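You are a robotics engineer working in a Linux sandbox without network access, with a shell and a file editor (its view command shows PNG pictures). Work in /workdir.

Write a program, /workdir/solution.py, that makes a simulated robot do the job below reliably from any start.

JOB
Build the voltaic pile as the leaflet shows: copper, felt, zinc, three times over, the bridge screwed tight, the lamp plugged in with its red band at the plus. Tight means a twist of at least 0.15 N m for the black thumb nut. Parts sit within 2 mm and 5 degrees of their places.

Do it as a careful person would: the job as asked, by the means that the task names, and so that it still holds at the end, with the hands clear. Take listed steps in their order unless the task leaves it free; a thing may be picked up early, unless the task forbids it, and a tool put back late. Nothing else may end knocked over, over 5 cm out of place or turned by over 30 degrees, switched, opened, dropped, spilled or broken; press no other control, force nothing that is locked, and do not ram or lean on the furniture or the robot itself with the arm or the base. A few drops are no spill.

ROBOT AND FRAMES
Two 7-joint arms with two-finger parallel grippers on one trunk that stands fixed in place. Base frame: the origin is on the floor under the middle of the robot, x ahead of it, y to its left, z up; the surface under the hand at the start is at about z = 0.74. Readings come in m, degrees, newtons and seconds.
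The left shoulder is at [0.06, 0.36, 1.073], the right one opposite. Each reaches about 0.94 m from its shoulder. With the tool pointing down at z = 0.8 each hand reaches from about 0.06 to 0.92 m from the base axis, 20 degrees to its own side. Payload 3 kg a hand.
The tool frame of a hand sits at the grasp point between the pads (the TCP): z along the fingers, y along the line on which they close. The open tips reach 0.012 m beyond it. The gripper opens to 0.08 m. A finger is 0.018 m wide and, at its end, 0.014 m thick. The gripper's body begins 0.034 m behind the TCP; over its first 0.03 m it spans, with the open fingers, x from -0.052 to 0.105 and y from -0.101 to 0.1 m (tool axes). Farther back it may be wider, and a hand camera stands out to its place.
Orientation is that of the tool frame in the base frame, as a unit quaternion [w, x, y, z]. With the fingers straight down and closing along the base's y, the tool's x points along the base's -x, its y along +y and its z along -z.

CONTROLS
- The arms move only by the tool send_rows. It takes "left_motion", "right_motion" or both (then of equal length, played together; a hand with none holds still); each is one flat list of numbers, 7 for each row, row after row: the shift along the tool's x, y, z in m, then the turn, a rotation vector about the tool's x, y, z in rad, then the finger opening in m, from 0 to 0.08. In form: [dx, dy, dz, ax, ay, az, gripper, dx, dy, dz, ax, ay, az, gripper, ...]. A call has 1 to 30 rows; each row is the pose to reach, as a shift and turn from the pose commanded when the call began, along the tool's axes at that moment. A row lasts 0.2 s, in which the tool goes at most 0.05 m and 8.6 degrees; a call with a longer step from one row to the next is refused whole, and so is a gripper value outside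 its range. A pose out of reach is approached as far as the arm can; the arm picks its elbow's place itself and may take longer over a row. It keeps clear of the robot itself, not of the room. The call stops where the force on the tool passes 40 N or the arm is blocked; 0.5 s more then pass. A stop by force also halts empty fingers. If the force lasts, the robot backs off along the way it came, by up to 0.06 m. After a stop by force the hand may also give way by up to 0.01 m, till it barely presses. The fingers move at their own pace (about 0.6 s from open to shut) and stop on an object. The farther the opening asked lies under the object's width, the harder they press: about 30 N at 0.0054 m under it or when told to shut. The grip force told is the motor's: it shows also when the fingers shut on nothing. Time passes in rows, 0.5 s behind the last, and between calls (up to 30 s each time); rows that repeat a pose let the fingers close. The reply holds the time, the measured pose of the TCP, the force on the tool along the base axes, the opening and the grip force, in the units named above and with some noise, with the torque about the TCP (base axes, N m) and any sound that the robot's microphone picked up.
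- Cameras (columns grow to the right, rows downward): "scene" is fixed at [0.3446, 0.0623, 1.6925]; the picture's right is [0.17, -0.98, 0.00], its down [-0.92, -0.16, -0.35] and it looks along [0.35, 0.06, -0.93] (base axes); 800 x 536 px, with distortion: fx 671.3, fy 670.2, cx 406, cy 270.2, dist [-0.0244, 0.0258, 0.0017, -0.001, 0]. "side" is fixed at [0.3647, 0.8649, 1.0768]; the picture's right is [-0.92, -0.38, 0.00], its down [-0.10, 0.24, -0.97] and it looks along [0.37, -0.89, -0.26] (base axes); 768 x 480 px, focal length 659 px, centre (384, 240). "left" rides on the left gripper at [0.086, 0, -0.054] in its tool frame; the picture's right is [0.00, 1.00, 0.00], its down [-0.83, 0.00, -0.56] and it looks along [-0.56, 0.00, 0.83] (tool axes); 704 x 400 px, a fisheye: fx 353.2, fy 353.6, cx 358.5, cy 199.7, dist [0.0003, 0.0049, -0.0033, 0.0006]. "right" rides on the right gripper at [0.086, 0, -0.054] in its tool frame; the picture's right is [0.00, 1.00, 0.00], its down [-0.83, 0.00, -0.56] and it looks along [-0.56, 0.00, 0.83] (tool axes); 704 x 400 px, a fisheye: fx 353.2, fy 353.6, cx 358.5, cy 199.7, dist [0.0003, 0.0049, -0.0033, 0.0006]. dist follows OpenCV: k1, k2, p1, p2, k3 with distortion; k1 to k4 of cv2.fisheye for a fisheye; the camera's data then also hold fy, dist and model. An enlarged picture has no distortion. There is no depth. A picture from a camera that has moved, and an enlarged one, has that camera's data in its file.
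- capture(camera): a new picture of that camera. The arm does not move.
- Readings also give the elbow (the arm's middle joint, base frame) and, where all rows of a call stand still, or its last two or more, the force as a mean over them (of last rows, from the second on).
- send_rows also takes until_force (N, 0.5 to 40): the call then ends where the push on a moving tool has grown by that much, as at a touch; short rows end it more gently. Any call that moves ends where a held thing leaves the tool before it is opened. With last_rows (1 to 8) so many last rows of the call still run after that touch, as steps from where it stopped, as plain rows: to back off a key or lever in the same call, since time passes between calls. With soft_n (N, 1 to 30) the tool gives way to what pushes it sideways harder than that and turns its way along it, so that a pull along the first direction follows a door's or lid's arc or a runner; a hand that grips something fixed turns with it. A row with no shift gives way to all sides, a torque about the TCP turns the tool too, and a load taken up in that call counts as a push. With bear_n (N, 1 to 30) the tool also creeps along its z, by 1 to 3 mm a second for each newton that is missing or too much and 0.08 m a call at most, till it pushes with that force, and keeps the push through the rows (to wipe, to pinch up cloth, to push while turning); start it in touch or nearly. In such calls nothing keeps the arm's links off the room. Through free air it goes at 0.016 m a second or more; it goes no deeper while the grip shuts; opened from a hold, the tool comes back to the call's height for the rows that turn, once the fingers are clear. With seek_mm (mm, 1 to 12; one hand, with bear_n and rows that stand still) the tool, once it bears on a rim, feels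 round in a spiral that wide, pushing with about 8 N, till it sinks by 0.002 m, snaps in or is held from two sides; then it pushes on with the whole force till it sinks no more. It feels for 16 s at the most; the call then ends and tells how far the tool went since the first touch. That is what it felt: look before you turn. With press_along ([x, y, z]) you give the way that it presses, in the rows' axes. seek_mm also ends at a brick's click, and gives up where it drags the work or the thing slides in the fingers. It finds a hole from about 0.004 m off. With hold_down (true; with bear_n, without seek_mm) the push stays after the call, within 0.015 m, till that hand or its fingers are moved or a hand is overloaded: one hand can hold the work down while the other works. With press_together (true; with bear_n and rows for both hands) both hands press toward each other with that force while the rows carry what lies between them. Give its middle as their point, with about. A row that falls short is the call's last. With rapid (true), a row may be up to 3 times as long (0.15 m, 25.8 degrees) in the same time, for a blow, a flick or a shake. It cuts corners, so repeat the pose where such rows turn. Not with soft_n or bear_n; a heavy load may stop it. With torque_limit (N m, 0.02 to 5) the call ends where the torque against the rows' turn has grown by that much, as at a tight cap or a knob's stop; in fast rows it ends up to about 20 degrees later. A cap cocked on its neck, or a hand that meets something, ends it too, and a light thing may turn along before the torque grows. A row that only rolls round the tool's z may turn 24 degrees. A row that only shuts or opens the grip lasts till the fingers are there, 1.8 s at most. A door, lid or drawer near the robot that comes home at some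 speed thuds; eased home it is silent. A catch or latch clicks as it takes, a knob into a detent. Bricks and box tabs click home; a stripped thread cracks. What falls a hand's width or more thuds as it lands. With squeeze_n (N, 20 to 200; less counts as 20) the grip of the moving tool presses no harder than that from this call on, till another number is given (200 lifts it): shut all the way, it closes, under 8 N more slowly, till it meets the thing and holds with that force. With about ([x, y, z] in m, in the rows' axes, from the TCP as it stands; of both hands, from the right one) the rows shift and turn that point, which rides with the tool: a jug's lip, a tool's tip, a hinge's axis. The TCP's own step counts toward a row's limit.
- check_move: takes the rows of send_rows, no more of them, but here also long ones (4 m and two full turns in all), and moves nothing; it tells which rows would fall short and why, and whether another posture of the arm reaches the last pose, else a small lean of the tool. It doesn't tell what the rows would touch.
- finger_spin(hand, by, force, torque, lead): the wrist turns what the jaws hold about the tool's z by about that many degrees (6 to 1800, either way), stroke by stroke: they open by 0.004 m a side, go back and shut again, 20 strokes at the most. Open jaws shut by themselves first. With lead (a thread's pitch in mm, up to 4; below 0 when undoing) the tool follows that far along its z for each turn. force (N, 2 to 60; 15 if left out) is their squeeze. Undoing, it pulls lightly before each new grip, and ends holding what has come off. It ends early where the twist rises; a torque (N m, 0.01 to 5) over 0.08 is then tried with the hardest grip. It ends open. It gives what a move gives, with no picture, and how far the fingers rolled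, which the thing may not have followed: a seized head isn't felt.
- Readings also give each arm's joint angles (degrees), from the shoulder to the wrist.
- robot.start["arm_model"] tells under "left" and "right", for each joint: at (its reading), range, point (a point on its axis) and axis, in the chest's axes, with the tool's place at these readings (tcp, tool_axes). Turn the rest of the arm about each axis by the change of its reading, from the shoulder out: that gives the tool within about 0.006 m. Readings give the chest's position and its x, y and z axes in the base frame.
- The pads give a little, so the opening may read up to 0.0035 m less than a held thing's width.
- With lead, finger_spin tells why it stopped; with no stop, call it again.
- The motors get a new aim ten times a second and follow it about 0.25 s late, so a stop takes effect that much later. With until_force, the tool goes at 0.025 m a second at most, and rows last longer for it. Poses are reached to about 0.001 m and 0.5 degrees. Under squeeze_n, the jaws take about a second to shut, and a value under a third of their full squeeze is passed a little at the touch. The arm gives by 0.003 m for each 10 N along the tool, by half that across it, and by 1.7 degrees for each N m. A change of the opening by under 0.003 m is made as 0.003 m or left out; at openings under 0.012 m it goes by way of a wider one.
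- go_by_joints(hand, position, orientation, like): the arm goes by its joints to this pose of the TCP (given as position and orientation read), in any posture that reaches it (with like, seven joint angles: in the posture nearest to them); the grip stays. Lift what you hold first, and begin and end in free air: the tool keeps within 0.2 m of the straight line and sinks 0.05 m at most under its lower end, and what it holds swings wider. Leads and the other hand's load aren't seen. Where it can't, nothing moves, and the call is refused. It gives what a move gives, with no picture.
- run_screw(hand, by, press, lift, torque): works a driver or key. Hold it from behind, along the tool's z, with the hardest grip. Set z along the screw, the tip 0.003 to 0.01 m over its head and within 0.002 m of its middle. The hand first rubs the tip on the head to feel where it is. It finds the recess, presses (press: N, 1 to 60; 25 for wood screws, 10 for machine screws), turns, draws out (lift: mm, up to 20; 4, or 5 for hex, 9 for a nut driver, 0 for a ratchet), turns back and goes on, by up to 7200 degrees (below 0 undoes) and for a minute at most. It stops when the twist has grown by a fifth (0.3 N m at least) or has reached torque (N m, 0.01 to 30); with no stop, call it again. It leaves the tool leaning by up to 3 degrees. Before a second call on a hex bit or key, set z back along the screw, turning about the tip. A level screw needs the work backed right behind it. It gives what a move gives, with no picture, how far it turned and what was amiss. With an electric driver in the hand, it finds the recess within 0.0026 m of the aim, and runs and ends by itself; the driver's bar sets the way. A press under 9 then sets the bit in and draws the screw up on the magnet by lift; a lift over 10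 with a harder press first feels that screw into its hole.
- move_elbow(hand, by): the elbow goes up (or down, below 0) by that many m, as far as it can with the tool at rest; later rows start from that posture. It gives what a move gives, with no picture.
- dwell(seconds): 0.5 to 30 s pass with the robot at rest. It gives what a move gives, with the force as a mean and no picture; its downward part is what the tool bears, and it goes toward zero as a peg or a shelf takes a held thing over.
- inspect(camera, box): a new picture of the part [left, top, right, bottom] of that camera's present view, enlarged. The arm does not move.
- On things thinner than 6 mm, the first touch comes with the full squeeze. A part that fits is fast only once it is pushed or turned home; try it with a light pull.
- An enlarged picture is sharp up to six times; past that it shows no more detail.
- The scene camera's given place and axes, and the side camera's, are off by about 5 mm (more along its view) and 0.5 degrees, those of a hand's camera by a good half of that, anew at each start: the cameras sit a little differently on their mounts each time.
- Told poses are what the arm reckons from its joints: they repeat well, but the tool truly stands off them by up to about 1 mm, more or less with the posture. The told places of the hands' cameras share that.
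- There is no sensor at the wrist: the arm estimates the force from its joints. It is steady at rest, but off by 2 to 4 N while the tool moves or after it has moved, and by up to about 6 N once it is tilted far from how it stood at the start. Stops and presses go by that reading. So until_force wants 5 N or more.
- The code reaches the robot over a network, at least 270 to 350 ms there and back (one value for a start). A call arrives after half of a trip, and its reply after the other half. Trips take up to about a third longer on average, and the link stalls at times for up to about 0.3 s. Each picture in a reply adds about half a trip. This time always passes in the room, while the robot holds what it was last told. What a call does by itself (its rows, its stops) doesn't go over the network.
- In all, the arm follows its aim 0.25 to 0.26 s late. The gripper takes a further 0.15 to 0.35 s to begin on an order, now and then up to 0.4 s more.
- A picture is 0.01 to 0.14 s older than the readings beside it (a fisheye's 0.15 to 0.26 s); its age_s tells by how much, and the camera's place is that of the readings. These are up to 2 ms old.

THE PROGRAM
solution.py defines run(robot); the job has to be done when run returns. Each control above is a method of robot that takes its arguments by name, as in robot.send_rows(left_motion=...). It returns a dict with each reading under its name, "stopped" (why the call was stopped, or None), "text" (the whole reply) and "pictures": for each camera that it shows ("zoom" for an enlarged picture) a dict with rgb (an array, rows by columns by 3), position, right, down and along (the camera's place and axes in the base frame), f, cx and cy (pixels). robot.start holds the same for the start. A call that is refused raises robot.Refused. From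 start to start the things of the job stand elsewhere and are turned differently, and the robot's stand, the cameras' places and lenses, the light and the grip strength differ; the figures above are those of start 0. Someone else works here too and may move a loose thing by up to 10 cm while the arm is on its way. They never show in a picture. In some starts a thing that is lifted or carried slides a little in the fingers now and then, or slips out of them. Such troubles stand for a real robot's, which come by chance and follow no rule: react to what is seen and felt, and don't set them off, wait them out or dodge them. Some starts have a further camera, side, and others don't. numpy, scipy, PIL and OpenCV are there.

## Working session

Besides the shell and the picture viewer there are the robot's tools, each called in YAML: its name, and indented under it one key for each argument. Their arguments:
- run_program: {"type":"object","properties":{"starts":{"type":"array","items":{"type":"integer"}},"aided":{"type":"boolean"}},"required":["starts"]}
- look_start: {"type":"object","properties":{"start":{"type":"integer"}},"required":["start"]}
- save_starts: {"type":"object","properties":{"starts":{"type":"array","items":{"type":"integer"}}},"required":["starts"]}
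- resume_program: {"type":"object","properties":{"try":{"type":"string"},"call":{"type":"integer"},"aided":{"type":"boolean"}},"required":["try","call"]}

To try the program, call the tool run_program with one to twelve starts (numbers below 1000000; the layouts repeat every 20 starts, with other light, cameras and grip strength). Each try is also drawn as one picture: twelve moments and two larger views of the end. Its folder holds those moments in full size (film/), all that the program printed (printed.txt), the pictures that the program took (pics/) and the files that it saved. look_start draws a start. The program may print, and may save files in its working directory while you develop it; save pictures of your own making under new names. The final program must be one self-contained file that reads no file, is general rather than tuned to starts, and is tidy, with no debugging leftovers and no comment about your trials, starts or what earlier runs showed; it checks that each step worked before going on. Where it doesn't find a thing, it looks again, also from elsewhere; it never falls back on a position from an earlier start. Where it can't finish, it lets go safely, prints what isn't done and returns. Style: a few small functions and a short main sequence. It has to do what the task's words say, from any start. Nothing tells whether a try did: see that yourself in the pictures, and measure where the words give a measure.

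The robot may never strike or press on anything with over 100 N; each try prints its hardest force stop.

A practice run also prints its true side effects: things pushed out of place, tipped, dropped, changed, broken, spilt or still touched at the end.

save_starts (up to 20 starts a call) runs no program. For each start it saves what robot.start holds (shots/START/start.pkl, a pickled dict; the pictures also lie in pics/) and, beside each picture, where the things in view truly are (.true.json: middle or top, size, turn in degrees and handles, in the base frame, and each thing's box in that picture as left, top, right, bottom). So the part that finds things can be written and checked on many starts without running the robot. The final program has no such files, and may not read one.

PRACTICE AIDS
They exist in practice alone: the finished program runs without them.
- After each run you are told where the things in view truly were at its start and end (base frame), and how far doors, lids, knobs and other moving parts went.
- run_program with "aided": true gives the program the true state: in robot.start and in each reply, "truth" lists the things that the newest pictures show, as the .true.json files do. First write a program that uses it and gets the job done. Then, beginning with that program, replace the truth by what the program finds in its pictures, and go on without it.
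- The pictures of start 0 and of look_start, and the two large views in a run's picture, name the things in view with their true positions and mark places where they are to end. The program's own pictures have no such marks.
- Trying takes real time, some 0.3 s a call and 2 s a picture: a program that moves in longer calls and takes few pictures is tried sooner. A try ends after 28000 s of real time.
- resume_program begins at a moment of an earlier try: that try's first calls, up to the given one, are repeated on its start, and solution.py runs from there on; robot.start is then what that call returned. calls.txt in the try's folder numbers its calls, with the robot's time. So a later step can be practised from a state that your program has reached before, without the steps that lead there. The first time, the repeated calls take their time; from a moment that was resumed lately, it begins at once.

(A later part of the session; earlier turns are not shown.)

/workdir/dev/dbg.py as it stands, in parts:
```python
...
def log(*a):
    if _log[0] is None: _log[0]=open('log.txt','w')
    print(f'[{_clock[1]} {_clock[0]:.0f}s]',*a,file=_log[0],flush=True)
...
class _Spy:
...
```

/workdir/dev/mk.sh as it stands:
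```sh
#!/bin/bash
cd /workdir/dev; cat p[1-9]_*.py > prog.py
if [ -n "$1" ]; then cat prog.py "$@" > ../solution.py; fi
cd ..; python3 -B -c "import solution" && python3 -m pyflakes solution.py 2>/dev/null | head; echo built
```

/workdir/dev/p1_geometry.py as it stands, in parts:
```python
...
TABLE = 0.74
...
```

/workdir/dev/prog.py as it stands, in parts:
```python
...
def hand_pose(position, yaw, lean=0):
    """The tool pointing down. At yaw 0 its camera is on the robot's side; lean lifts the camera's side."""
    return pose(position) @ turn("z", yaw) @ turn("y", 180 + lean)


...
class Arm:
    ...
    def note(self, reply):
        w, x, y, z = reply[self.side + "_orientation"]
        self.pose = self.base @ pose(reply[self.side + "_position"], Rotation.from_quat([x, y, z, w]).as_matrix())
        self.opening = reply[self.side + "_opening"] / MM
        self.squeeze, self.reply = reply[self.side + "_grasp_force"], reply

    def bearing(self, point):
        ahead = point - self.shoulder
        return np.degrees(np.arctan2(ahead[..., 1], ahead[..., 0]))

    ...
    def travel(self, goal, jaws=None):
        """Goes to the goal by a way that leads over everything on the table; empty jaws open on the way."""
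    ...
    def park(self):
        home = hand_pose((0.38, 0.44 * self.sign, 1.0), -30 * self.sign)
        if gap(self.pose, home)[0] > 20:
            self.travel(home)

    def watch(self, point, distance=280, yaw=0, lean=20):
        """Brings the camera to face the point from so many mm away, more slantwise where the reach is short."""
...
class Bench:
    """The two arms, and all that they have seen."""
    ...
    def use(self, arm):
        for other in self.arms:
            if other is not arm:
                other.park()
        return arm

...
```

```bash
cd /workdir; sed -n 1,175p runs/025*/log.txt | cut -c1-190
```

```text
[1 4s] R travel<park [ 378.9 -439.4  999.8] F [0.5, 1.4, 0.4] o 80.0 0.1    
[2 6s] L travel<watch [502.6 187.2 937.6] F [-1.2, -1.4, -0.4] o 80.0 0.0    
[4 10s] L travel<watch [680.7  65.1 957.1] F [-2.5, -1.3, 0.1] o 80.0 0.0    
[6 10s]   fit find_stand stand [663.5 129.1 757.4] y117.2 t0.2 q0.99 p0.89 d [ 0.8  0.2 -0.3 -0.2  0.2  0.1]
[7 14s] L travel<watch [649.7 141.5 923.8] F [-0.3, -1.8, 0.5] o 80.0 0.0    
[9 17s] L travel<watch [665.4 137.6 902.4] F [-2.9, -2.2, -0.3] o 80.0 0.1    
[11 22s] L travel<watch [703.7  89.4 910.4] F [0.1, -0.4, -0.3] o 80.0 0.1    
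[13 26s] L travel<watch [623.9 136.4 908.3] F [-0.9, 0.1, -1.3] o 80.0 0.1    
[15 30s] L travel<watch [713.7 147.1 891.3] F [-0.4, -1.3, 0.3] o 80.0 0.0    
[17 35s] L travel<park [379.4 439.1 999.8] F [-0.5, 0.4, -0.5] o 80.0 0.0    
[18 38s] R travel<watch [ 502.6 -187.4  939.3] F [0.0, 0.4, -0.1] o 80.0 0.0    
[20 41s] R travel<watch [651.   81.5 961.9] F [0.6, -0.3, -1.0] o 80.0 0.1    
[22 41s]   fit find_stand stand [661.9 129.  763.7] y117.0 t0.3 q0.98 p0.89 d [ 0.7  0.6 -0.4 -0.3 -0.1  0.3]
[23 45s] R travel<watch [652.5 112.3 930.7] F [-0.4, -0.8, -0.6] o 80.0 0.0    
[25 49s] R travel<watch [652.5 129.  910.1] F [-0.3, 0.1, -0.3] o 80.0 0.1    
[27 53s] R travel<watch [643.9 143.1 926. ] F [-0.1, -0.3, -0.1] o 80.0 0.1    
[29 56s] R travel<watch [661.7  87.3 915.7] F [0.3, 1.4, -0.1] o 80.0 0.1    
[31 60s] R travel<watch [628.9 169.7 899.8] F [-0.4, -0.6, -0.1] o 80.0 0.0    
[33 66s] R travel<watch [ 763.4 -319.   938.6] F [-1.4, 0.9, -0.2] o 80.0 0.1    
[35 66s]   fit scan nut [ 779.2 -191.2  748. ] y-5.3 t0.0 q0.87 p0.68 d [-0.7 -1.9  3.1 -1.8 -0.3 -0. ]
[36 66s]   fit scan nut [ 696.4 -186.5  748. ] y2.1 t0.0 q0.93 p0.64 d [ 0.1 -2.1  3.8 -1.3  0.3 -0. ]
[37 71s] R travel<watch [ 575.  -316.4  939. ] F [-0.3, 0.1, -0.2] o 80.0 0.0    
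[39 74s] R travel<watch [ 749.5 -133.5  940.9] F [-2.0, 0.9, 0.5] o 80.0 0.1    
[41 74s]   fit scan zinc [663.2 -69.3 752.2] y-11.7 t0.0 q0.81 p1.00 d [ 0.2 -0.5  1.5 -2.  -1.  -0. ]
[42 74s]   fit scan nut [ 693.4 -181.3  762.5] y-0.8 t13.6 q0.75 p0.74 d [-1.3  3.3  0.6 14.7  5.4 -1.2]
[43 74s]   fit scan nut [ 777.8 -190.8  748. ] y5.0 t0.0 q0.82 p0.84 d [  6.6  -2.3 -17.5   2.9   2.   -0.1]
[44 74s]   fit scan copper [736.6 -69.8 751.9] y-5.0 t0.0 q0.81 p0.99 d [-0.5 -0.7  2.3 -1.4  0.9 -0. ]
[45 74s]   fit scan plug [ 602.2 -184.9  744.4] y-96.4 t102.5 q0.25 p0.37 d [  8.7 -10.8  -2.7 -11.3   6.7  21.6]
[46 74s]   fit scan plug [ 611.1 -151.3  764.8] y-90.7 t93.4 q0.56 p0.32 d [10.   1.3 -3.1 -1.  21.4 -6. ]
[47 74s]   fit scan bridge [ 787.7 -139.2  748. ] y-0.4 t0.0 q0.77 p1.00 d [ 1.   0.4 -4.   1.7  2.2  0.1]
[48 74s]   fit scan felt [807.5 -72.1 756.5] y-11.0 t0.0 q0.96 p0.98 d [-0.9 -0.7  1.9 -0.2  0.7  0. ]
[49 83s] R travel<watch [ 572.4 -125.5  938.2] F [0.0, -0.8, 0.2] o 80.0 0.0    
[51 83s]   fit scan plug [ 594.4 -175.2  749.4] y-118.3 t90.0 q0.87 p0.95 d [-1.7 -0.4  4.9 -5.2 -2.9 -0.4]
[52 83s]   fit scan plug [ 580.9 -157.5  774. ] y-77.3 t81.2 q0.48 p1.00 d [-1.7  0.3  4.8 -0.5 -1.4 -0.7]
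[53 88s] R travel<watch [711.2  29.4 940.4] F [-0.1, 0.6, 0.0] o 80.0 0.3    
[55 93s] R travel<watch [568.2  62.6 938.4] F [-1.5, 0.5, -0.9] o 80.0 0.1    
[57 100s] R travel<park [ 380.3 -439.7 1001.2] F [0.1, 0.1, -0.8] o 80.0 0.1    
[58 104s] L travel<watch [751.5 215.7 941.7] F [-1.4, -0.4, -0.9] o 80.0 0.1    
[60 104s]   fit scan zinc [744.7 317.2 751.7] y4.6 t0.0 q0.79 p1.00 d [-0.1 -0.2  0.8 -1.1  0.7 -0. ]
[61 104s]   fit scan copper [671.4 313.9 752.2] y2.6 t0.0 q0.78 p0.63 d [ 0.2 -0.7  2.2 -1.1 -0.7  0. ]
[62 104s]   fit scan felt [815.4 318.6 756.5] y1.1 t0.0 q0.96 p0.99 d [-1.4 -0.9  2.9 -0.7  1.2 -0. ]
[63 110s] L travel<watch [574.1 210.  937.2] F [-1.8, -1.5, -1.1] o 80.0 0.1    
[65 114s] L travel<watch [764.9 402.6 937. ] F [-1.9, -1.4, -0.2] o 80.0 0.0    
[67 114s]   fit scan zinc [740.6 391.2 752.6] y-3.4 t0.0 q0.91 p1.00 d [-0.1  0.2 -0.1  2.4  2.6 -0. ]
[68 114s]   fit scan copper [811.7 394.5 756.5] y-17.0 t0.0 q0.91 p1.00 d [-0.5  0.1  1.4 -0.5  1.1 -0. ]
[69 114s]   fit scan felt [668.  388.3 756.5] y-4.5 t0.0 q0.98 p0.99 d [ 0.4  0.2  1.6  1.  -3.1  0. ]
[69 114s] ==== step 1 copper
[70 120s] L travel<pick_up [812.1 394.8 855. ] F [-0.9, -1.3, -0.8] o 52.0 0.0    
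[71 122s] L travel<pick_up [811.5 394.3 826.4] F [-0.6, -1.6, -0.1] o 52.0 0.0    
[72 122s]   fit pick_up copper [811.4 394.6 756.4] y-17.0 t0.0 q0.95 p0.99 d [-0.3  0.1 -0.1  0.   0.   0. ]
[73 126s] L close_on<pick_up [811.8 394.8 791.5] F [0.4, -1.5, 0.7] o 52.0 0.2 {'until_force': 15}   
[74 129s] L close_on<pick_up [811.3 394.2 766.6] F [-0.5, -2.0, 0.3] o 52.0 0.1 {'until_force': 8}   
[75 131s] L grip<close_on [811.3 394.2 766.6] F [-0.6, -2.3, 0.5] o 43.0 29.9    
[76 133s] L close_on<pick_up [811.2 394.4 786. ] F [-0.7, -2.8, -3.6] o 43.0 29.7    
[76 133s] STOP copper seat [692.5  76.  819.7] y-63.2 t179.7
[77 136s] L travel<hover [811.2 394.  851.8] F [-1.1, 0.2, -0.9] o 43.0 30.1    
[78 140s] L travel<hover [693.2  76.1 868.3] F [-0.8, -0.7, -1.8] o 43.0 30.1    
[79 140s]   fit check_load copper [692.9  75.4 857.7] y-33.3 t1.0 q0.95 p0.99 d [-0.3 -0.9 -0.4 -0.7  0.6 -0. ]
[79 140s]   fit check_load copper [692.8  75.7 858. ] y-33.3 t0.1 q0.89 p0.98 d [-0.1  0.3  0.2 -0.   0.   0. ]
[80 140s]   fit check_stand stand [663.2 131.  759.9] y117.1 t0.0 q0.99 p0.67 d [-1.2 -0.6 -0.1 -0.  -0.   0.3]
[81 143s] L approach<slip_on [691.8  76.4 844.4] F [0.3, -1.5, -0.7] o 43.0 30.2 {'until_force': 12}   
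[82 146s] L approach<slip_on [691.9  76.6 832.4] F [0.6, -1.0, -1.0] o 43.0 29.8 {'until_force': 12}   
[83 150s] L thread<slip_on [691.5  76.1 787.7] F [0.8, -1.2, -0.7] o 43.0 30.3 {'until_force': 10}   
[84 152s] L grip<let_go [691.5  76.  787.8] F [0.8, -1.4, -0.3] o 52.9 0.0    
[85 154s] L is_seated<install [691.4  75.5 828.9] F [-1.1, -0.2, -1.2] o 52.9 0.0    
[86 154s]   fit is_seated copper [691.7  74.4 762.8] y117.1 t0.4 q0.61 p0.89 d [ 0.2 -1.4 -1.7  0.3  0.2  0. ]
[87 156s] L travel<watch [691.8  75.7 852.9] F [0.5, -2.0, 0.2] o 52.9 0.1    
[88 158s] L travel<watch [699.   65.2 863.1] F [0.3, -1.1, -0.2] o 79.9 0.1    
[89 158s]   fit check_stand stand [663.2 131.2 759.8] y117.1 t0.0 q1.00 p0.60 d [ 0.   0.2 -0.2 -0.   0.   0. ]
[90 158s]   fit is_seated copper [691.9  74.6 762.1] y117.1 t1.0 q0.73 p0.88 d [ 0.4 -1.4 -2.4  0.7  0.7 -0. ]
[90 158s] PRINT Step 1: the copper doesn't sit where it should.
[90 158s] ==== step 1 copper
[91 162s] L travel<watch [805.1 394.2 957.1] F [0.0, -1.6, 1.5] o 79.9 0.1    
[93 165s] L travel<watch [766.  401.8 938.3] F [-0.2, -0.6, 1.1] o 79.9 0.2    
[95 169s] L travel<watch [575.7 402.6 937.2] F [-0.9, -1.5, 2.2] o 79.9 0.1    
[97 172s] L travel<watch [750.9 215.3 940.4] F [-2.7, -1.2, -1.2] o 79.9 0.1    
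[99 176s] L travel<watch [574.5 210.9 937.5] F [-0.6, -1.4, -1.2] o 79.9 0.0    
[101 182s] L travel<park [ 380.1  439.3 1000.3] F [-2.8, -0.7, -1.8] o 79.9 0.0    
[102 186s] R travel<watch [713.7  28.1 941. ] F [-0.9, -0.1, -0.5] o 80.0 0.0    
[104 190s] R travel<watch [566.7  61.8 938.4] F [0.7, 1.0, -0.6] o 80.0 0.0    
[106 196s] R travel<watch [ 749.7 -133.4  941.1] F [-1.9, 0.2, 0.1] o 80.0 0.0    
[108 200s] R travel<watch [ 572.9 -124.5  939.2] F [-0.1, -0.6, -0.6] o 80.0 0.1    
[110 200s]   fit scan plug [ 581.7 -157.8  772. ] y-73.5 t81.8 q0.55 p0.97 d [-3.6  0.3 10.7 -1.3 -2.4 -0.7]
[111 205s] R travel<watch [ 764.6 -318.4  938.8] F [-2.1, 0.6, 0.7] o 80.0 0.0    
[113 205s]   fit scan nut [ 696.3 -186.2  748. ] y2.5 t0.0 q0.93 p0.63 d [ 0.1 -2.1  3.5 -1.3  0.2 -0. ]
[114 208s] R travel<watch [ 574.6 -317.4  938.6] F [0.4, 0.3, 0.4] o 80.0 0.0    
[116 212s] R travel<park [ 379.8 -439.6  998.8] F [-0.6, 0.6, -0.7] o 80.0 0.0    
[117 216s] L travel<watch [798.4 286.5 939.4] F [0.3, -0.1, -1.7] o 79.9 0.0    
[119 219s] L travel<watch [655.  285.2 938.1] F [-0.7, -0.5, 0.7] o 79.9 0.1    
[121 223s] L travel<watch [804.  507.7 941.3] F [-2.2, -1.1, -0.7] o 79.9 0.1    
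[123 223s]   fit scan zinc [739.3 390.4 754.3] y-7.3 t0.0 q0.85 p1.00 d [-0.7  3.5  7.4 -7.1  6.7  0.1]
[124 226s] L travel<watch [663.  515.2 937.2] F [-1.9, -2.0, 1.8] o 79.9 0.1    
[126 230s] L travel<watch [393.4 284.  936.9] F [-1.1, -1.6, 0.6] o 79.9 0.0    
[128 234s] L travel<watch [404.  522.5 938.5] F [0.2, 0.5, 0.2] o 79.9 0.0    
[130 239s] L travel<watch [780.4 112.9 938.3] F [-0.9, -0.8, 1.7] o 79.9 0.1    
[132 243s] L travel<watch [646.7  98.1 938.4] F [0.0, -2.6, 0.9] o 79.9 0.1    
[134 248s] L travel<watch [378.5  95.3 938. ] F [-0.9, -1.3, 1.8] o 79.9 0.0    
[136 252s] L travel<park [ 379.4  439.7 1000.7] F [-0.9, -0.6, 0.6] o 79.9 0.0    
[137 256s] R travel<watch [763.7 -39.8 938.7] F [-0.8, 0.3, 0.2] o 80.0 0.0    
[139 256s]   fit scan nut [925.6 -61.4 746.5] y-2.7 t17.1 q0.35 p0.71 d [-5.3  0.2  6.  10.4 17.4  0.8]
[140 256s]   fit scan nut [936.6 -20.2 749.7] y5.6 t21.0 q0.44 p0.62 d [ 2.9  3.  -1.1  9.3 -7.1  0.3]
[141 256s]   fit scan nut [909.5 -61.7 772.8] y-2.5 t13.8 q0.36 p0.55 d [-0.9  1.8 10.3  9.4 -1.6 -0.5]
[142 256s]   fit scan plug [870.9   1.8 787.6] y-4.9 t76.9 q0.34 p0.80 d [-10.1  -7.3  12.3  -0.5  -6.   -0.9]
[143 263s] R travel<watch [642.7 -17.2 938.3] F [-0.4, -0.3, -0.3] o 80.0 0.1    
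[145 269s] R travel<watch [373.6 -15.7 938.8] F [-0.1, -0.1, 0.5] o 80.0 0.0    
[147 273s] R travel<watch [ 795.2 -206.9  941.7] F [-0.2, -0.5, -0.4] o 80.0 0.1    
[149 273s]   fit scan bridge [ 786.2 -137.9  754.3] y-0.6 t11.9 q0.72 p0.89 d [  0.1   0.8  -0.4 -11.3   0.1  -0. ]
[150 278s] R travel<watch [ 650.8 -202.3  938.7] F [-1.3, 0.6, -0.8] o 80.0 0.1    
[152 282s] R travel<watch [ 386.5 -198.9  938.1] F [0.6, 1.0, -0.1] o 80.0 0.1    
[154 282s]   fit scan zinc [ 312.1 -111.7  747.1] y-4.5 t18.2 q0.23 p0.97 d [ 1.3  3.2  0.3 -0.7 19.6  0.6]
[155 287s] R travel<watch [ 801.4 -427.7  940.6] F [-1.9, 0.0, 0.0] o 80.0 0.1    
[157 290s] R travel<watch [ 660.3 -431.3  939.1] F [-0.6, -0.2, 0.0] o 80.0 0.0    
[159 293s] R travel<watch [ 402.3 -435.8  937.9] F [-1.8, 1.1, 0.7] o 80.0 0.1    
[161 296s] R travel<park [ 380.  -439.9  999.7] F [-0.2, -1.1, -0.9] o 80.0 0.0    
[162 300s] L travel<pick_up [671.7 314.8 851. ] F [-0.9, -0.2, -1.0] o 51.8 0.1    
[163 302s] L travel<pick_up [671.5 313.7 822.4] F [-1.5, -1.7, -0.3] o 51.8 0.1    
[164 302s]   fit pick_up copper [671.2 312.3 756.4] y2.6 t0.0 q0.91 p0.99 d [-0.2 -1.6  4.3  0.   0.   0. ]
[165 304s] L travel<pick_up [671.  312.1 826.8] F [-1.1, -1.3, -0.6] o 51.8 0.2    
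[166 304s]   fit pick_up copper [671.2 312.2 756.4] y2.6 t0.0 q0.94 p0.99 d [-0. -0. -0.  0.  0.  0.]
[167 308s] L close_on<pick_up [671.5 312.5 791.4] F [-0.9, -1.0, 0.6] o 51.8 0.0 {'until_force': 15}   
[168 310s] L close_on<pick_up [671.4 311.8 765.8] F [-0.8, -2.5, 0.4] o 51.8 0.0 {'until_force': 8}   
[169 312s] L grip<close_on [671.4 311.8 765.8] F [-0.8, -2.6, 0.4] o 43.2 30.1    
[170 315s] L close_on<pick_up [671.1 311.8 785.8] F [-0.2, -1.7, -2.6] o 43.2 30.4    
[170 315s] STOP copper seat [691.4  75.6 818.9] y-93.0 t179.8
[171 317s] L travel<hover [670.8 311.4 852.6] F [0.3, -0.6, -0.9] o 43.2 30.0    
[172 321s] L travel<hover [692.6  76.7 866.5] F [-1.2, -1.9, -1.0] o 43.2 29.6    
[173 321s]   fit check_load copper [692.   76.7 857. ] y-47.5 t0.6 q0.93 p0.77 d [-0.7 -0.3 -0.1 -0.2  0.4 -0. ]
[173 321s]   fit check_load copper [692.   76.8 857.1] y-47.5 t0.5 q0.92 p0.77 d [ 0.   0.1  0.1 -0.   0.  -0. ]
[174 321s]   fit check_stand stand [663.3 131.3 760. ] y117.1 t0.0 q0.97 p0.67 d [ 0.1  0.1 -0.  -0.  -0.  -0. ]
[175 324s] L approach<slip_on [692.3  75.6 843.2] F [-0.9, -1.9, -0.4] o 43.2 29.8 {'until_force': 12}   
[176 326s] L approach<slip_on [691.7  76.4 832.2] F [-1.7, -1.8, -1.1] o 43.2 29.6 {'until_force': 12}   
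[177 331s] L thread<slip_on [692.2  76.1 787.9] F [-1.4, -1.5, 2.8] o 43.2 30.0 {'until_force': 10}   
[178 332s] L grip<let_go [692.2  76.  787.9] F [-1.5, -1.5, 3.1] o 53.2 0.0    
[179 334s] L is_seated<install [692.1  75.4 829.9] F [0.1, -2.1, -0.3] o 53.2 0.0    
[180 334s]   fit is_seated copper [691.5  76.  767.9] y117.1 t0.3 q0.69 p0.90 d [-0.  -0.1  3.4 -0.2  0.1  0. ]
[181 337s] L travel<watch [692.7  75.8 852.3] F [0.8, -2.4, 0.5] o 53.2 0.0    
[182 340s] L travel<watch [698.8  65.2 862.7] F [-0.4, -0.7, 0.4] o 80.0 0.0    
[183 340s]   fit check_stand stand [663.6 131.2 759.8] y117.1 t0.0 q1.00 p0.59 d [ 0.3 -0.2 -0.2  0.  -0.   0. ]
[184 340s]   fit is_seated copper [692.3  75.3 766.8] y117.1 t1.1 q0.77 p0.88 d [ 0.4 -0.7  2.3 -0.8 -0.7  0. ]
[184 340s] PRINT Step 1: the copper doesn't sit where it should.
[184 340s] ==== step 1 copper
[185 344s] L travel<watch [706.2 311.5 949.8] F [-1.7, -0.4, 2.1] o 80.0 0.0    
[187 344s]   fit scan zinc [742.2 392.7 751. ] y-6.4 t0.0 q0.78 p0.99 d [-0.4 -0.3  1.2 -1.   1.6  0.1]
[188 348s] L travel<watch [765.3 402.3 937.4] F [-1.3, -2.9, 0.3] o 80.0 0.1    
[190 351s] L travel<watch [751.9 215.5 939.4] F [-0.3, -1.3, -1.1] o 80.0 0.1    
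[192 356s] L travel<watch [575.5 403.4 937.5] F [0.3, -1.9, 2.3] o 80.0 0.0    
[194 359s] L travel<watch [575.7 209.6 937.4] F [-0.6, -0.8, 1.2] o 80.0 0.1    
[196 364s] L travel<park [ 381.2  440.6 1000.5] F [0.5, -0.3, -0.1] o 80.0 0.1    
[197 368s] R travel<watch [711.4  29.2 941.7] F [-0.6, -1.6, -0.4] o 80.0 0.1    
[199 373s] R travel<watch [567.5  62.4 939. ] F [-0.6, 0.1, 1.3] o 80.0 0.0    
[201 378s] R travel<watch [ 749.8 -134.1  940.2] F [-1.3, -0.6, 0.1] o 80.0 0.0    
[203 378s]   fit scan nut [ 693.3 -181.5  762.5] y-10.0 t14.0 q0.75 p0.72 d [-1.6  3.5  1.5 14.5  6.6 -1.3]
[204 378s]   fit scan plug [ 591.2 -158.2  766.8] y84.0 t105.8 q0.00 p0.40 d [0. 0. 0. 0. 0. 0.]
[205 384s] R travel<watch [ 572.4 -124.4  938.4] F [-0.7, 0.6, 0.3] o 80.0 0.0    
[207 384s]   fit scan plug [ 571.3 -157.1  798. ] y-89.5 t71.2 q0.52 p0.75 d [-10.3   1.   26.   -3.2 -10.4  -1. ]
[208 389s] R travel<watch [ 765.  -318.5  938.1] F [-0.7, -0.1, -0.1] o 80.0 0.1    
[210 389s]   fit scan nut [ 696.3 -186.5  748. ] y-0.1 t0.0 q0.94 p0.60 d [-0.2 -0.7  1.2 -0.5  1.1  0. ]
[211 392s] R travel<watch [ 574.8 -317.   938.8] F [0.3, 0.4, 0.6] o 80.0 0.1    
[213 396s] R travel<park [ 380.8 -440.3  999.5] F [-0.5, 0.8, 0.0] o 80.0 0.1    
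[214 399s] L travel<watch [655.3 285.2 937.1] F [1.4, -0.5, 0.5] o 80.0 0.0    
[216 403s] L travel<watch [798.5 287.7 940.6] F [-0.9, -0.8, -1.4] o 80.0 0.0    
[218 407s] L travel<watch [393.  283.2 938. ] F [-1.5, -2.3, 0.2] o 80.0 0.0    
[220 411s] L travel<watch [647.   98.9 937.2] F [0.8, -2.2, -0.5] o 80.0 0.0    
[222 416s] L travel<watch [779.  112.3 938.9] F [-1.3, -1.8, 0.5] o 80.0 0.0    
[224 421s] L travel<watch [663.5 515.4 939. ] F [0.0, -0.7, 0.6] o 80.0 0.1    
[226 424s] L travel<watch [804.7 507.9 940. ] F [0.0, -2.4, -0.2] o 80.0 0.1    
[228 424s]   fit scan zinc [739.3 390.9 754.9] y7.4 t0.0 q0.86 p1.00 d [-0.6  3.2  6.5 -7.3  6.5  0.1]
[229 430s] L travel<watch [377.4  95.6 938.5] F [-1.2, -1.1, 0.3] o 80.0 0.0    
[231 434s] L travel<watch [406.1 523.1 938.7] F [-0.9, -3.4, 0.1] o 80.0 0.1    
[233 438s] L travel<park [ 380.4  440.  1000.3] F [0.1, -0.3, -1.0] o 80.0 0.1    
[234 442s] R travel<watch [643.8 -19.1 937.5] F [-0.8, 0.3, 0.5] o 80.0 0.1    
[236 442s]   fit scan bridge [ 792.3 -144.4  744.6] y-0.1 t12.0 q0.77 p0.99 d [ 1.2 -0.2 -2.1 -1.1 -0.3  0.6]
[237 447s] R travel<watch [764.6 -40.5 938.6] F [-1.2, 0.2, -0.9] o 80.0 0.0    
[239 447s]   fit scan nut [939.2 -20.4 747.1] y-2.9 t18.7 q0.41 p0.56 d [-1.1  2.1  3.4 19.8 -8.2  0.6]
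[240 447s]   fit scan nut [928.1 -32.7 765.1] y-5.9 t24.4 q0.42 p0.48 d [  4.6  -3.9   4.3 -15.8  -6.8   0.2]
```

```bash
cd /workdir/dev; cat > x5.py <<'E'

def run(robot):
    robot=_Spy(robot)
    b=Bench(robot)
    def tell(arm,what):
        r=arm.reply
        log('   ',what,'elbow',r[arm.side+'_elbow'],'joints',r[arm.side+'_joint angles'])
    inner = [np.array([x, y, TABLE]) for x in (0.54, 0.73) for y in (-0.32, -0.14, 0.04, 0.22, 0.4)]
    outer = [np.array([x, y, TABLE]) for x in (0.37, 0.63, 0.8) for y in (-0.45, -0.23, -0.05, 0.13, 0.31, 0.53)]
    for rep in range(2):
      for arm in b.arms[::-1]:
        b.use(arm)
        for spots,yaw in ((inner,0),(outer,40)):
            for s in spots:
                if (s[1]<0.1)==(arm.side=='right'):
                    arm.watch(s,yaw=yaw*-arm.sign); tell(arm,f'{s[:2]} {yaw}')
        arm.park(); tell(arm,'park')
        arm.note(robot.move_elbow(hand=arm.side,by=0.3)); tell(arm,'elbow'); log(arm.reply['text'][:400])
        for a in (60,-60,100,-100,0):
            p=np.array([0.66,0.1,0.87])
            arm.travel(hand_pose(p,arm.bearing(p)-45*arm.sign+a)); tell(arm,f'turn {a}')
        arm.note(robot.move_elbow(hand=arm.side,by=0.3)); tell(arm,'elbow'); log(arm.reply['text'][:400])
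        arm.park(); tell(arm,'park')
E
./mk.sh dbg.py x5.py
```

```text
built
```

run_program:
  starts: [0]

```text
start 0: the program ran to its end; ended at 321 s after 101 calls; force stops 0; side effects: none; picture: runs/026_start0/film.png
truly, at the start (base frame, m): pile stand middle [0.664, 0.131, 0.78], turned 117.0 degrees; copper disc middle [0.812, 0.395, 0.759], turned -87.0 degrees; felt disc middle [0.669, 0.388, 0.76], turned -87.0 degrees; zinc disc middle [0.663, -0.072, 0.759], turned -90.0 degrees; copper disc middle [0.672, 0.312, 0.759], turned -87.0 degrees; felt disc middle [0.807, -0.072, 0.76], turned -90.0 degrees; zinc disc middle [0.744, 0.316, 0.759], turned -87.0 degrees; copper disc middle [0.735, -0.072, 0.759], turned -90.0 degrees; felt disc middle [0.816, 0.319, 0.76], turned -87.0 degrees; zinc disc middle [0.74, 0.392, 0.759], turned -87.0 degrees; brass bridge middle [0.785, -0.14, 0.759], turned 0.0 degrees; black thumb nut middle [0.778, -0.191, 0.755], turned 160.0 degrees; black thumb nut middle [0.695, -0.187, 0.755], turned -34.0 degrees; lamp plug middle [0.599, -0.166, 0.75], turned 176.0 degrees; fittings board middle [0.735, -0.125, 0.753], turned -90.0 degrees; disc board middle [0.742, 0.354, 0.75], turned -87.0 degrees
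truly, at the end (base frame, m): pile stand middle [0.664, 0.131, 0.78], turned 117.0 degrees; copper disc middle [0.812, 0.395, 0.759], turned -87.0 degrees; felt disc middle [0.669, 0.388, 0.76], turned -87.0 degrees; zinc disc middle [0.663, -0.072, 0.759], turned -90.0 degrees; copper disc middle [0.672, 0.312, 0.759], turned -87.0 degrees; felt disc middle [0.807, -0.072, 0.76], turned -90.0 degrees; zinc disc middle [0.744, 0.316, 0.759], turned -87.0 degrees; copper disc middle [0.735, -0.072, 0.759], turned -90.0 degrees; felt disc middle [0.816, 0.319, 0.76], turned -87.0 degrees; zinc disc middle [0.74, 0.392, 0.759], turned -87.0 degrees; brass bridge middle [0.785, -0.14, 0.759], turned 0.0 degrees; black thumb nut middle [0.778, -0.191, 0.755], turned 160.0 degrees; black thumb nut middle [0.695, -0.187, 0.755], turned -34.0 degrees; lamp plug middle [0.599, -0.166, 0.75], turned 176.0 degrees
```

```bash
cd /workdir; grep -E "elbow|blocked" runs/026*/log.txt | cut -c1-230
```

```text
[2 6s]     [ 0.54 -0.32] 0 elbow [0.221, -0.345, 1.357] joints [6.0, 15.1, -1.4, 116.5, 0.3, 68.3, -0.1]
[3 8s]     [ 0.54 -0.14] 0 elbow [0.244, -0.29, 1.333] joints [17.4, 22.6, 8.0, 105.2, -3.0, 72.3, 2.1]
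[4 11s]     [0.54 0.04] 0 elbow [0.282, -0.2079, 1.2581] joints [30.3, 41.1, 13.3, 76.1, -8.0, 83.9, 4.6]
[5 14s]     [ 0.73 -0.32] 0 elbow [0.363, -0.342, 1.1929] joints [3.2, 53.9, 0.4, 52.6, -0.2, 93.5, -0.3]
[6 17s]     [ 0.73 -0.14] 0 elbow [0.3548, -0.268, 1.179] joints [16.2, 56.5, 4.2, 47.9, -3.4, 92.1, 1.6]
[7 20s]     [0.73 0.04] 0 elbow [0.321, -0.2191, 1.21] joints [26.3, 50.7, 7.9, 60.0, -6.4, 73.5, 2.6]
[8 24s]     [ 0.37 -0.45] 40 elbow [0.0748, -0.37, 1.3991] joints [-1.2, -11.9, -7.1, 151.5, -13.7, 58.3, -22.7]
[9 27s]     [ 0.37 -0.23] 40 elbow [0.0768, -0.3362, 1.398] joints [19.1, -10.2, 11.7, 149.3, -10.0, 58.2, -25.8]
[10 30s]     [ 0.37 -0.05] 40 elbow [0.1401, -0.2789, 1.379] joints [29.2, 6.2, 22.5, 130.1, -14.9, 61.9, -24.1]
[11 34s]     [ 0.63 -0.45] 40 elbow [0.2773, -0.366, 1.317] joints [-0.1, 27.0, -4.0, 98.8, -10.1, 70.8, -30.1]
[12 36s]     [ 0.63 -0.23] 40 elbow [0.2751, -0.3, 1.3111] joints [13.6, 28.6, 5.4, 96.3, -14.3, 72.5, -27.8]
[13 39s]     [ 0.63 -0.05] 40 elbow [0.2962, -0.228, 1.256] joints [26.0, 41.5, 10.8, 75.3, -18.3, 81.5, -27.8]
[14 42s]     [ 0.8  -0.45] 40 elbow [0.358, -0.368, 1.2071] joints [-0.9, 51.1, -2.1, 58.8, -10.8, 79.0, -31.6]
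[15 45s]     [ 0.8  -0.23] 40 elbow [0.3539, -0.2871, 1.1961] joints [13.2, 53.3, 2.8, 54.5, -14.1, 81.2, -30.6]
[16 48s]     [ 0.8  -0.05] 40 elbow [0.33, -0.231, 1.2039] joints [24.0, 51.7, 5.7, 59.6, -18.4, 70.3, -27.1]
[17 52s]     park elbow [-0.057, -0.3748, 1.3771] joints [-1.8, -35.2, -12.9, 162.5, -9.2, 52.5, -37.0]
[18 53s]     elbow elbow [-0.057, -0.3748, 1.3771] joints [-1.8, -35.2, -12.9, 162.5, -9.2, 52.5, -37.0]
left_elbow: [-0.0561, 0.369, 1.3779]
[19 58s]     turn 60 elbow [0.3112, -0.196, 1.2029] joints [30.4, 52.0, 10.4, 69.8, -9.8, 59.4, -100.4]
[20 62s]     turn -60 elbow [0.283, -0.162, 1.207] joints [44.4, 51.4, -10.2, 70.6, 9.3, 58.4, 10.7]
[22 69s]     turn 100 elbow [0.3161, -0.2051, 1.204] joints [26.8, 52.2, 15.9, 70.2, -14.9, 59.6, -138.1]
[24 76s]     turn -100 elbow [0.2749, -0.152, 1.204] joints [48.7, 52.3, -16.8, 70.4, 15.8, 59.4, 47.7]
[25 81s]     turn 0 elbow [0.2958, -0.178, 1.2071] joints [37.7, 51.2, -0.3, 70.2, 0.3, 58.8, -45.1]
[26 82s]     elbow elbow [0.2958, -0.178, 1.2071] joints [37.7, 51.2, -0.3, 70.2, 0.3, 58.8, -45.1]
left_elbow: [-0.0561, 0.369, 1.3779]
[27 86s]     park elbow [-0.062, -0.4078, 1.3722] joints [7.4, -36.6, -23.0, 162.3, -16.7, 53.2, -31.2]
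[28 90s]     [0.54 0.22] 0 elbow [0.233, 0.3201, 1.347] joints [9.8, 18.4, 6.9, 111.9, -2.1, 69.9, 1.7]
[29 92s]     [0.54 0.4 ] 0 elbow [0.2238, 0.3699, 1.3551] joints [-2.1, 15.6, -2.9, 116.1, 0.9, 68.4, -0.8]
[30 95s]     [0.73 0.22] 0 elbow [0.346, 0.3069, 1.2212] joints [9.5, 48.5, 3.8, 62.3, -2.8, 85.5, 1.4]
[31 98s]     [0.73 0.4 ] 0 elbow [0.363, 0.377, 1.1941] joints [-3.0, 53.6, -0.7, 53.2, 0.5, 93.1, -0.4]
[32 102s]     [0.37 0.13] 40 elbow [0.1089, 0.307, 1.3909] joints [21.1, -1.9, 22.7, 140.0, -11.7, 59.5, -25.2]
[33 104s]     [0.37 0.31] 40 elbow [0.065, 0.3459, 1.399] joints [8.4, -13.2, 9.3, 152.9, -9.8, 57.9, -25.7]
[34 107s]     [0.37 0.53] 40 elbow [0.098, 0.382, 1.397] joints [-11.8, -7.0, -9.5, 146.2, -13.3, 58.3, -23.6]
[35 111s]     [0.63 0.13] 40 elbow [0.291, 0.2701, 1.2861] joints [17.0, 35.0, 13.0, 86.9, -18.6, 77.1, -26.0]
[36 113s]     [0.63 0.31] 40 elbow [0.2741, 0.3331, 1.3189] joints [4.8, 26.7, 6.5, 99.7, -14.7, 71.1, -27.0]
[37 116s]     [0.63 0.53] 40 elbow [0.2879, 0.4001, 1.3039] joints [-8.8, 30.4, -2.8, 93.5, -10.5, 72.9, -30.3]
[38 120s]     [0.8  0.13] 40 elbow [0.343, 0.2591, 1.2019] joints [17.5, 52.3, 7.9, 57.5, -19.2, 76.0, -27.5]
[39 122s]     [0.8  0.31] 40 elbow [0.3539, 0.322, 1.21] joints [6.1, 50.6, 4.3, 59.8, -15.4, 78.8, -30.1]
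[40 125s]     [0.8  0.53] 40 elbow [0.3658, 0.403, 1.1802] joints [-7.6, 56.3, -1.0, 49.7, -11.4, 82.9, -31.9]
[41 129s]     park elbow [-0.0489, 0.337, 1.3801] joints [-12.7, -34.5, -1.2, 163.2, -0.6, 51.0, -43.1]
[42 130s]     elbow elbow [-0.0489, 0.337, 1.3801] joints [-12.7, -34.5, -1.2, 163.2, -0.6, 51.0, -43.1]
left_elbow: [-0.0489, 0.337, 1.3801]
[43 134s]     turn 60 elbow [0.2941, 0.297, 1.2921] joints [10.0, 33.6, 14.7, 103.1, -11.5, 45.0, 22.2]
[44 138s]     turn -60 elbow [0.315, 0.352, 1.2759] joints [-9.2, 39.1, 36.6, 102.3, -29.9, 48.4, -87.0]
[46 145s]     turn 100 elbow [0.286, 0.279, 1.2939] joints [17.3, 32.8, 6.8, 103.1, -5.2, 44.4, 58.3]
[48 152s]     turn -100 elbow [0.3229, 0.3681, 1.2668] joints [-14.0, 42.1, 42.8, 101.4, -36.1, 51.2, -123.3]
[49 157s]     turn 0 elbow [0.3028, 0.3221, 1.2869] joints [0.7, 35.4, 25.0, 103.0, -19.6, 45.8, -32.7]
[50 158s]     elbow elbow [0.295, 0.3019, 1.2919] joints [8.2, 33.7, 16.6, 103.3, -12.6, 44.7, -37.0]
left_elbow: [0.295, 0.3019, 1.2919]
[51 162s]     park elbow [-0.0481, 0.3299, 1.38] joints [-14.7, -34.7, 1.0, 162.6, 0.3, 52.1, -44.2]
[52 165s]     [ 0.54 -0.32] 0 elbow [0.2209, -0.3301, 1.3551] joints [16.9, 15.7, -12.8, 116.1, 3.4, 68.8, -2.6]
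[53 167s]     [ 0.54 -0.14] 0 elbow [0.2381, -0.2739, 1.3331] joints [27.0, 22.6, -2.6, 105.1, 0.8, 72.5, -0.6]
[54 170s]     [0.54 0.04] 0 elbow [0.2679, -0.1929, 1.2619] joints [38.1, 40.0, 2.3, 76.5, -1.2, 83.3, 0.8]
[55 174s]     [ 0.73 -0.32] 0 elbow [0.3632, -0.3299, 1.1919] joints [8.0, 54.2, -8.7, 52.4, 6.3, 93.8, -2.9]
[56 176s]     [ 0.73 -0.14] 0 elbow [0.3499, -0.259, 1.1841] joints [20.2, 55.6, -4.1, 49.5, 3.2, 90.9, -0.7]
[57 179s]     [0.73 0.04] 0 elbow [0.312, -0.2049, 1.2109] joints [32.3, 50.4, -2.5, 60.1, 2.4, 73.4, -1.3]
[58 183s]     [ 0.37 -0.45] 40 elbow [0.0699, -0.3851, 1.399] joints [10.4, -13.0, -18.4, 151.3, -16.7, 59.7, -20.0]
[59 186s]     [ 0.37 -0.23] 40 elbow [0.0839, -0.3479, 1.3979] joints [32.7, -9.9, -2.2, 149.2, -12.5, 58.4, -23.7]
[60 188s]     [ 0.37 -0.05] 40 elbow [0.1361, -0.273, 1.3779] joints [42.4, 6.2, 9.2, 129.7, -13.6, 62.1, -25.2]
[61 192s]     [ 0.63 -0.45] 40 elbow [0.279, -0.3399, 1.314] joints [11.9, 28.2, -18.1, 98.8, -3.5, 70.7, -34.7]
[62 195s]     [ 0.63 -0.23] 40 elbow [0.2672, -0.2759, 1.3109] joints [24.9, 28.6, -7.7, 96.5, -8.2, 71.5, -31.3]
[63 198s]     [ 0.63 -0.05] 40 elbow [0.2809, -0.2071, 1.258] joints [35.5, 40.8, -2.6, 76.0, -9.9, 79.8, -32.3]
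[64 202s]     [ 0.8  -0.45] 40 elbow [0.3571, -0.3508, 1.209] joints [5.2, 51.1, -12.9, 60.2, -1.9, 77.9, -35.2]
[65 204s]     [ 0.8  -0.23] 40 elbow [0.3489, -0.2691, 1.1949] joints [20.1, 53.7, -9.9, 55.0, -4.5, 80.2, -34.2]
[66 207s]     [ 0.8  -0.05] 40 elbow [0.3219, -0.2138, 1.2019] joints [30.8, 52.2, -6.1, 58.8, -8.2, 70.0, -30.8]
[67 211s]     park elbow [-0.0622, -0.4121, 1.371] joints [8.4, -36.8, -24.1, 162.3, -17.8, 52.9, -30.9]
[68 212s]     elbow elbow [-0.057, -0.384, 1.377] joints [0.7, -35.2, -16.1, 162.4, -11.7, 51.9, -35.8]
left_elbow: [-0.0479, 0.3311, 1.3799]
[69 217s]     turn 60 elbow [0.3069, -0.1912, 1.205] joints [32.3, 51.6, 7.6, 70.1, -7.0, 59.0, -101.6]
[70 221s]     turn -60 elbow [0.2789, -0.157, 1.205] joints [46.4, 51.8, -13.1, 70.4, 11.8, 58.8, 9.6]
[72 228s]     turn 100 elbow [0.3161, -0.2041, 1.2028] joints [27.3, 52.3, 15.2, 69.9, -13.8, 59.8, -138.6]
[74 236s]     turn -100 elbow [0.2721, -0.1482, 1.2021] joints [50.2, 52.9, -19.1, 70.0, 17.8, 59.9, 46.6]
[75 240s]     turn 0 elbow [0.2929, -0.175, 1.2083] joints [39.3, 51.0, -2.7, 70.6, 2.4, 58.3, -46.0]
[76 241s]     elbow elbow [0.2929, -0.175, 1.2083] joints [39.3, 51.1, -2.7, 70.6, 2.4, 58.3, -46.0]
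left_elbow: [-0.0479, 0.331, 1.3799]
[77 246s]     park elbow [-0.0669, -0.4191, 1.3682] joints [10.2, -37.9, -25.6, 162.3, -19.1, 54.4, -29.1]
[78 249s]     [0.54 0.22] 0 elbow [0.2381, 0.3398, 1.346] joints [-2.9, 19.2, 20.5, 112.1, -6.5, 69.6, 4.9]
[79 251s]     [0.54 0.4 ] 0 elbow [0.222, 0.387, 1.355] joints [-14.4, 15.8, 10.3, 115.9, -3.0, 68.9, 1.8]
[80 254s]     [0.73 0.22] 0 elbow [0.3522, 0.3262, 1.2159] joints [2.2, 49.9, 16.0, 61.3, -11.4, 86.6, 5.2]
[81 257s]     [0.73 0.4 ] 0 elbow [0.361, 0.3919, 1.1949] joints [-9.0, 53.6, 10.4, 53.8, -7.6, 92.8, 3.0]
[82 261s]     [0.37 0.13] 40 elbow [0.1081, 0.3039, 1.3911] joints [6.2, -2.2, 37.5, 139.9, -10.9, 59.3, -26.1]
[83 263s]     [0.37 0.31] 40 elbow [0.0571, 0.3279, 1.3979] joints [-4.7, -14.5, 22.9, 153.2, -6.0, 57.5, -28.4]
[84 266s]     [0.37 0.53] 40 elbow [0.1021, 0.3721, 1.397] joints [-27.2, -7.0, 6.1, 146.2, -11.6, 58.3, -24.7]
[85 270s]     [0.63 0.13] 40 elbow [0.302, 0.2961, 1.2819] joints [6.3, 36.7, 27.0, 87.0, -26.5, 79.0, -21.5]
[86 273s]     [0.63 0.31] 40 elbow [0.279, 0.3591, 1.315] joints [-7.5, 28.2, 20.7, 99.1, -20.9, 72.8, -23.2]
[87 275s]     [0.63 0.53] 40 elbow [0.2831, 0.429, 1.3019] joints [-21.5, 31.1, 12.4, 93.0, -17.9, 74.5, -26.1]
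[88 279s]     [0.8  0.13] 40 elbow [0.35, 0.2731, 1.1959] joints [11.5, 53.9, 19.0, 56.8, -28.4, 77.8, -24.1]
[89 282s]     [0.8  0.31] 40 elbow [0.3578, 0.3431, 1.206] joints [-1.5, 51.9, 17.6, 59.2, -25.4, 80.8, -26.2]
[90 284s]     [0.8  0.53] 40 elbow [0.364, 0.416, 1.1771] joints [-13.3, 57.0, 10.9, 48.8, -21.3, 84.3, -28.8]
[91 288s]     park elbow [-0.0358, 0.2941, 1.378] joints [-25.7, -34.9, 12.6, 162.6, 9.2, 52.1, -50.8]
[92 289s]     elbow elbow [-0.0358, 0.2941, 1.378] joints [-25.7, -34.9, 12.6, 162.6, 9.2, 52.1, -50.8]
left_elbow: [-0.0358, 0.2941, 1.378]
[93 293s]     turn 60 elbow [0.307, 0.329, 1.2849] joints [-1.9, 36.2, 28.1, 102.6, -23.0, 46.7, 29.0]
[94 297s]     turn -60 elbow [0.328, 0.382, 1.2578] joints [-17.7, 44.7, 47.5, 101.1, -40.5, 53.0, -81.1]
[96 304s]     turn 100 elbow [0.299, 0.3099, 1.2899] joints [5.1, 34.4, 20.2, 102.9, -15.9, 45.5, 64.9]
[98 312s]     turn -100 elbow [0.334, 0.401, 1.2451] joints [-22.3, 48.6, 53.6, 100.7, -46.8, 55.6, -118.0]
[99 316s]     turn 0 elbow [0.3181, 0.357, 1.273] joints [-10.9, 40.2, 38.9, 101.9, -32.2, 49.6, -25.6]
[100 318s]     elbow elbow [0.3001, 0.3109, 1.2889] joints [4.5, 34.7, 21.1, 102.7, -16.4, 45.8, -34.9]
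left_elbow: [0.3001, 0.3109, 1.2889]
[101 321s]     park elbow [-0.043, 0.317, 1.38] joints [-19.0, -34.6, 5.2, 162.8, 3.8, 51.7, -46.9]
```

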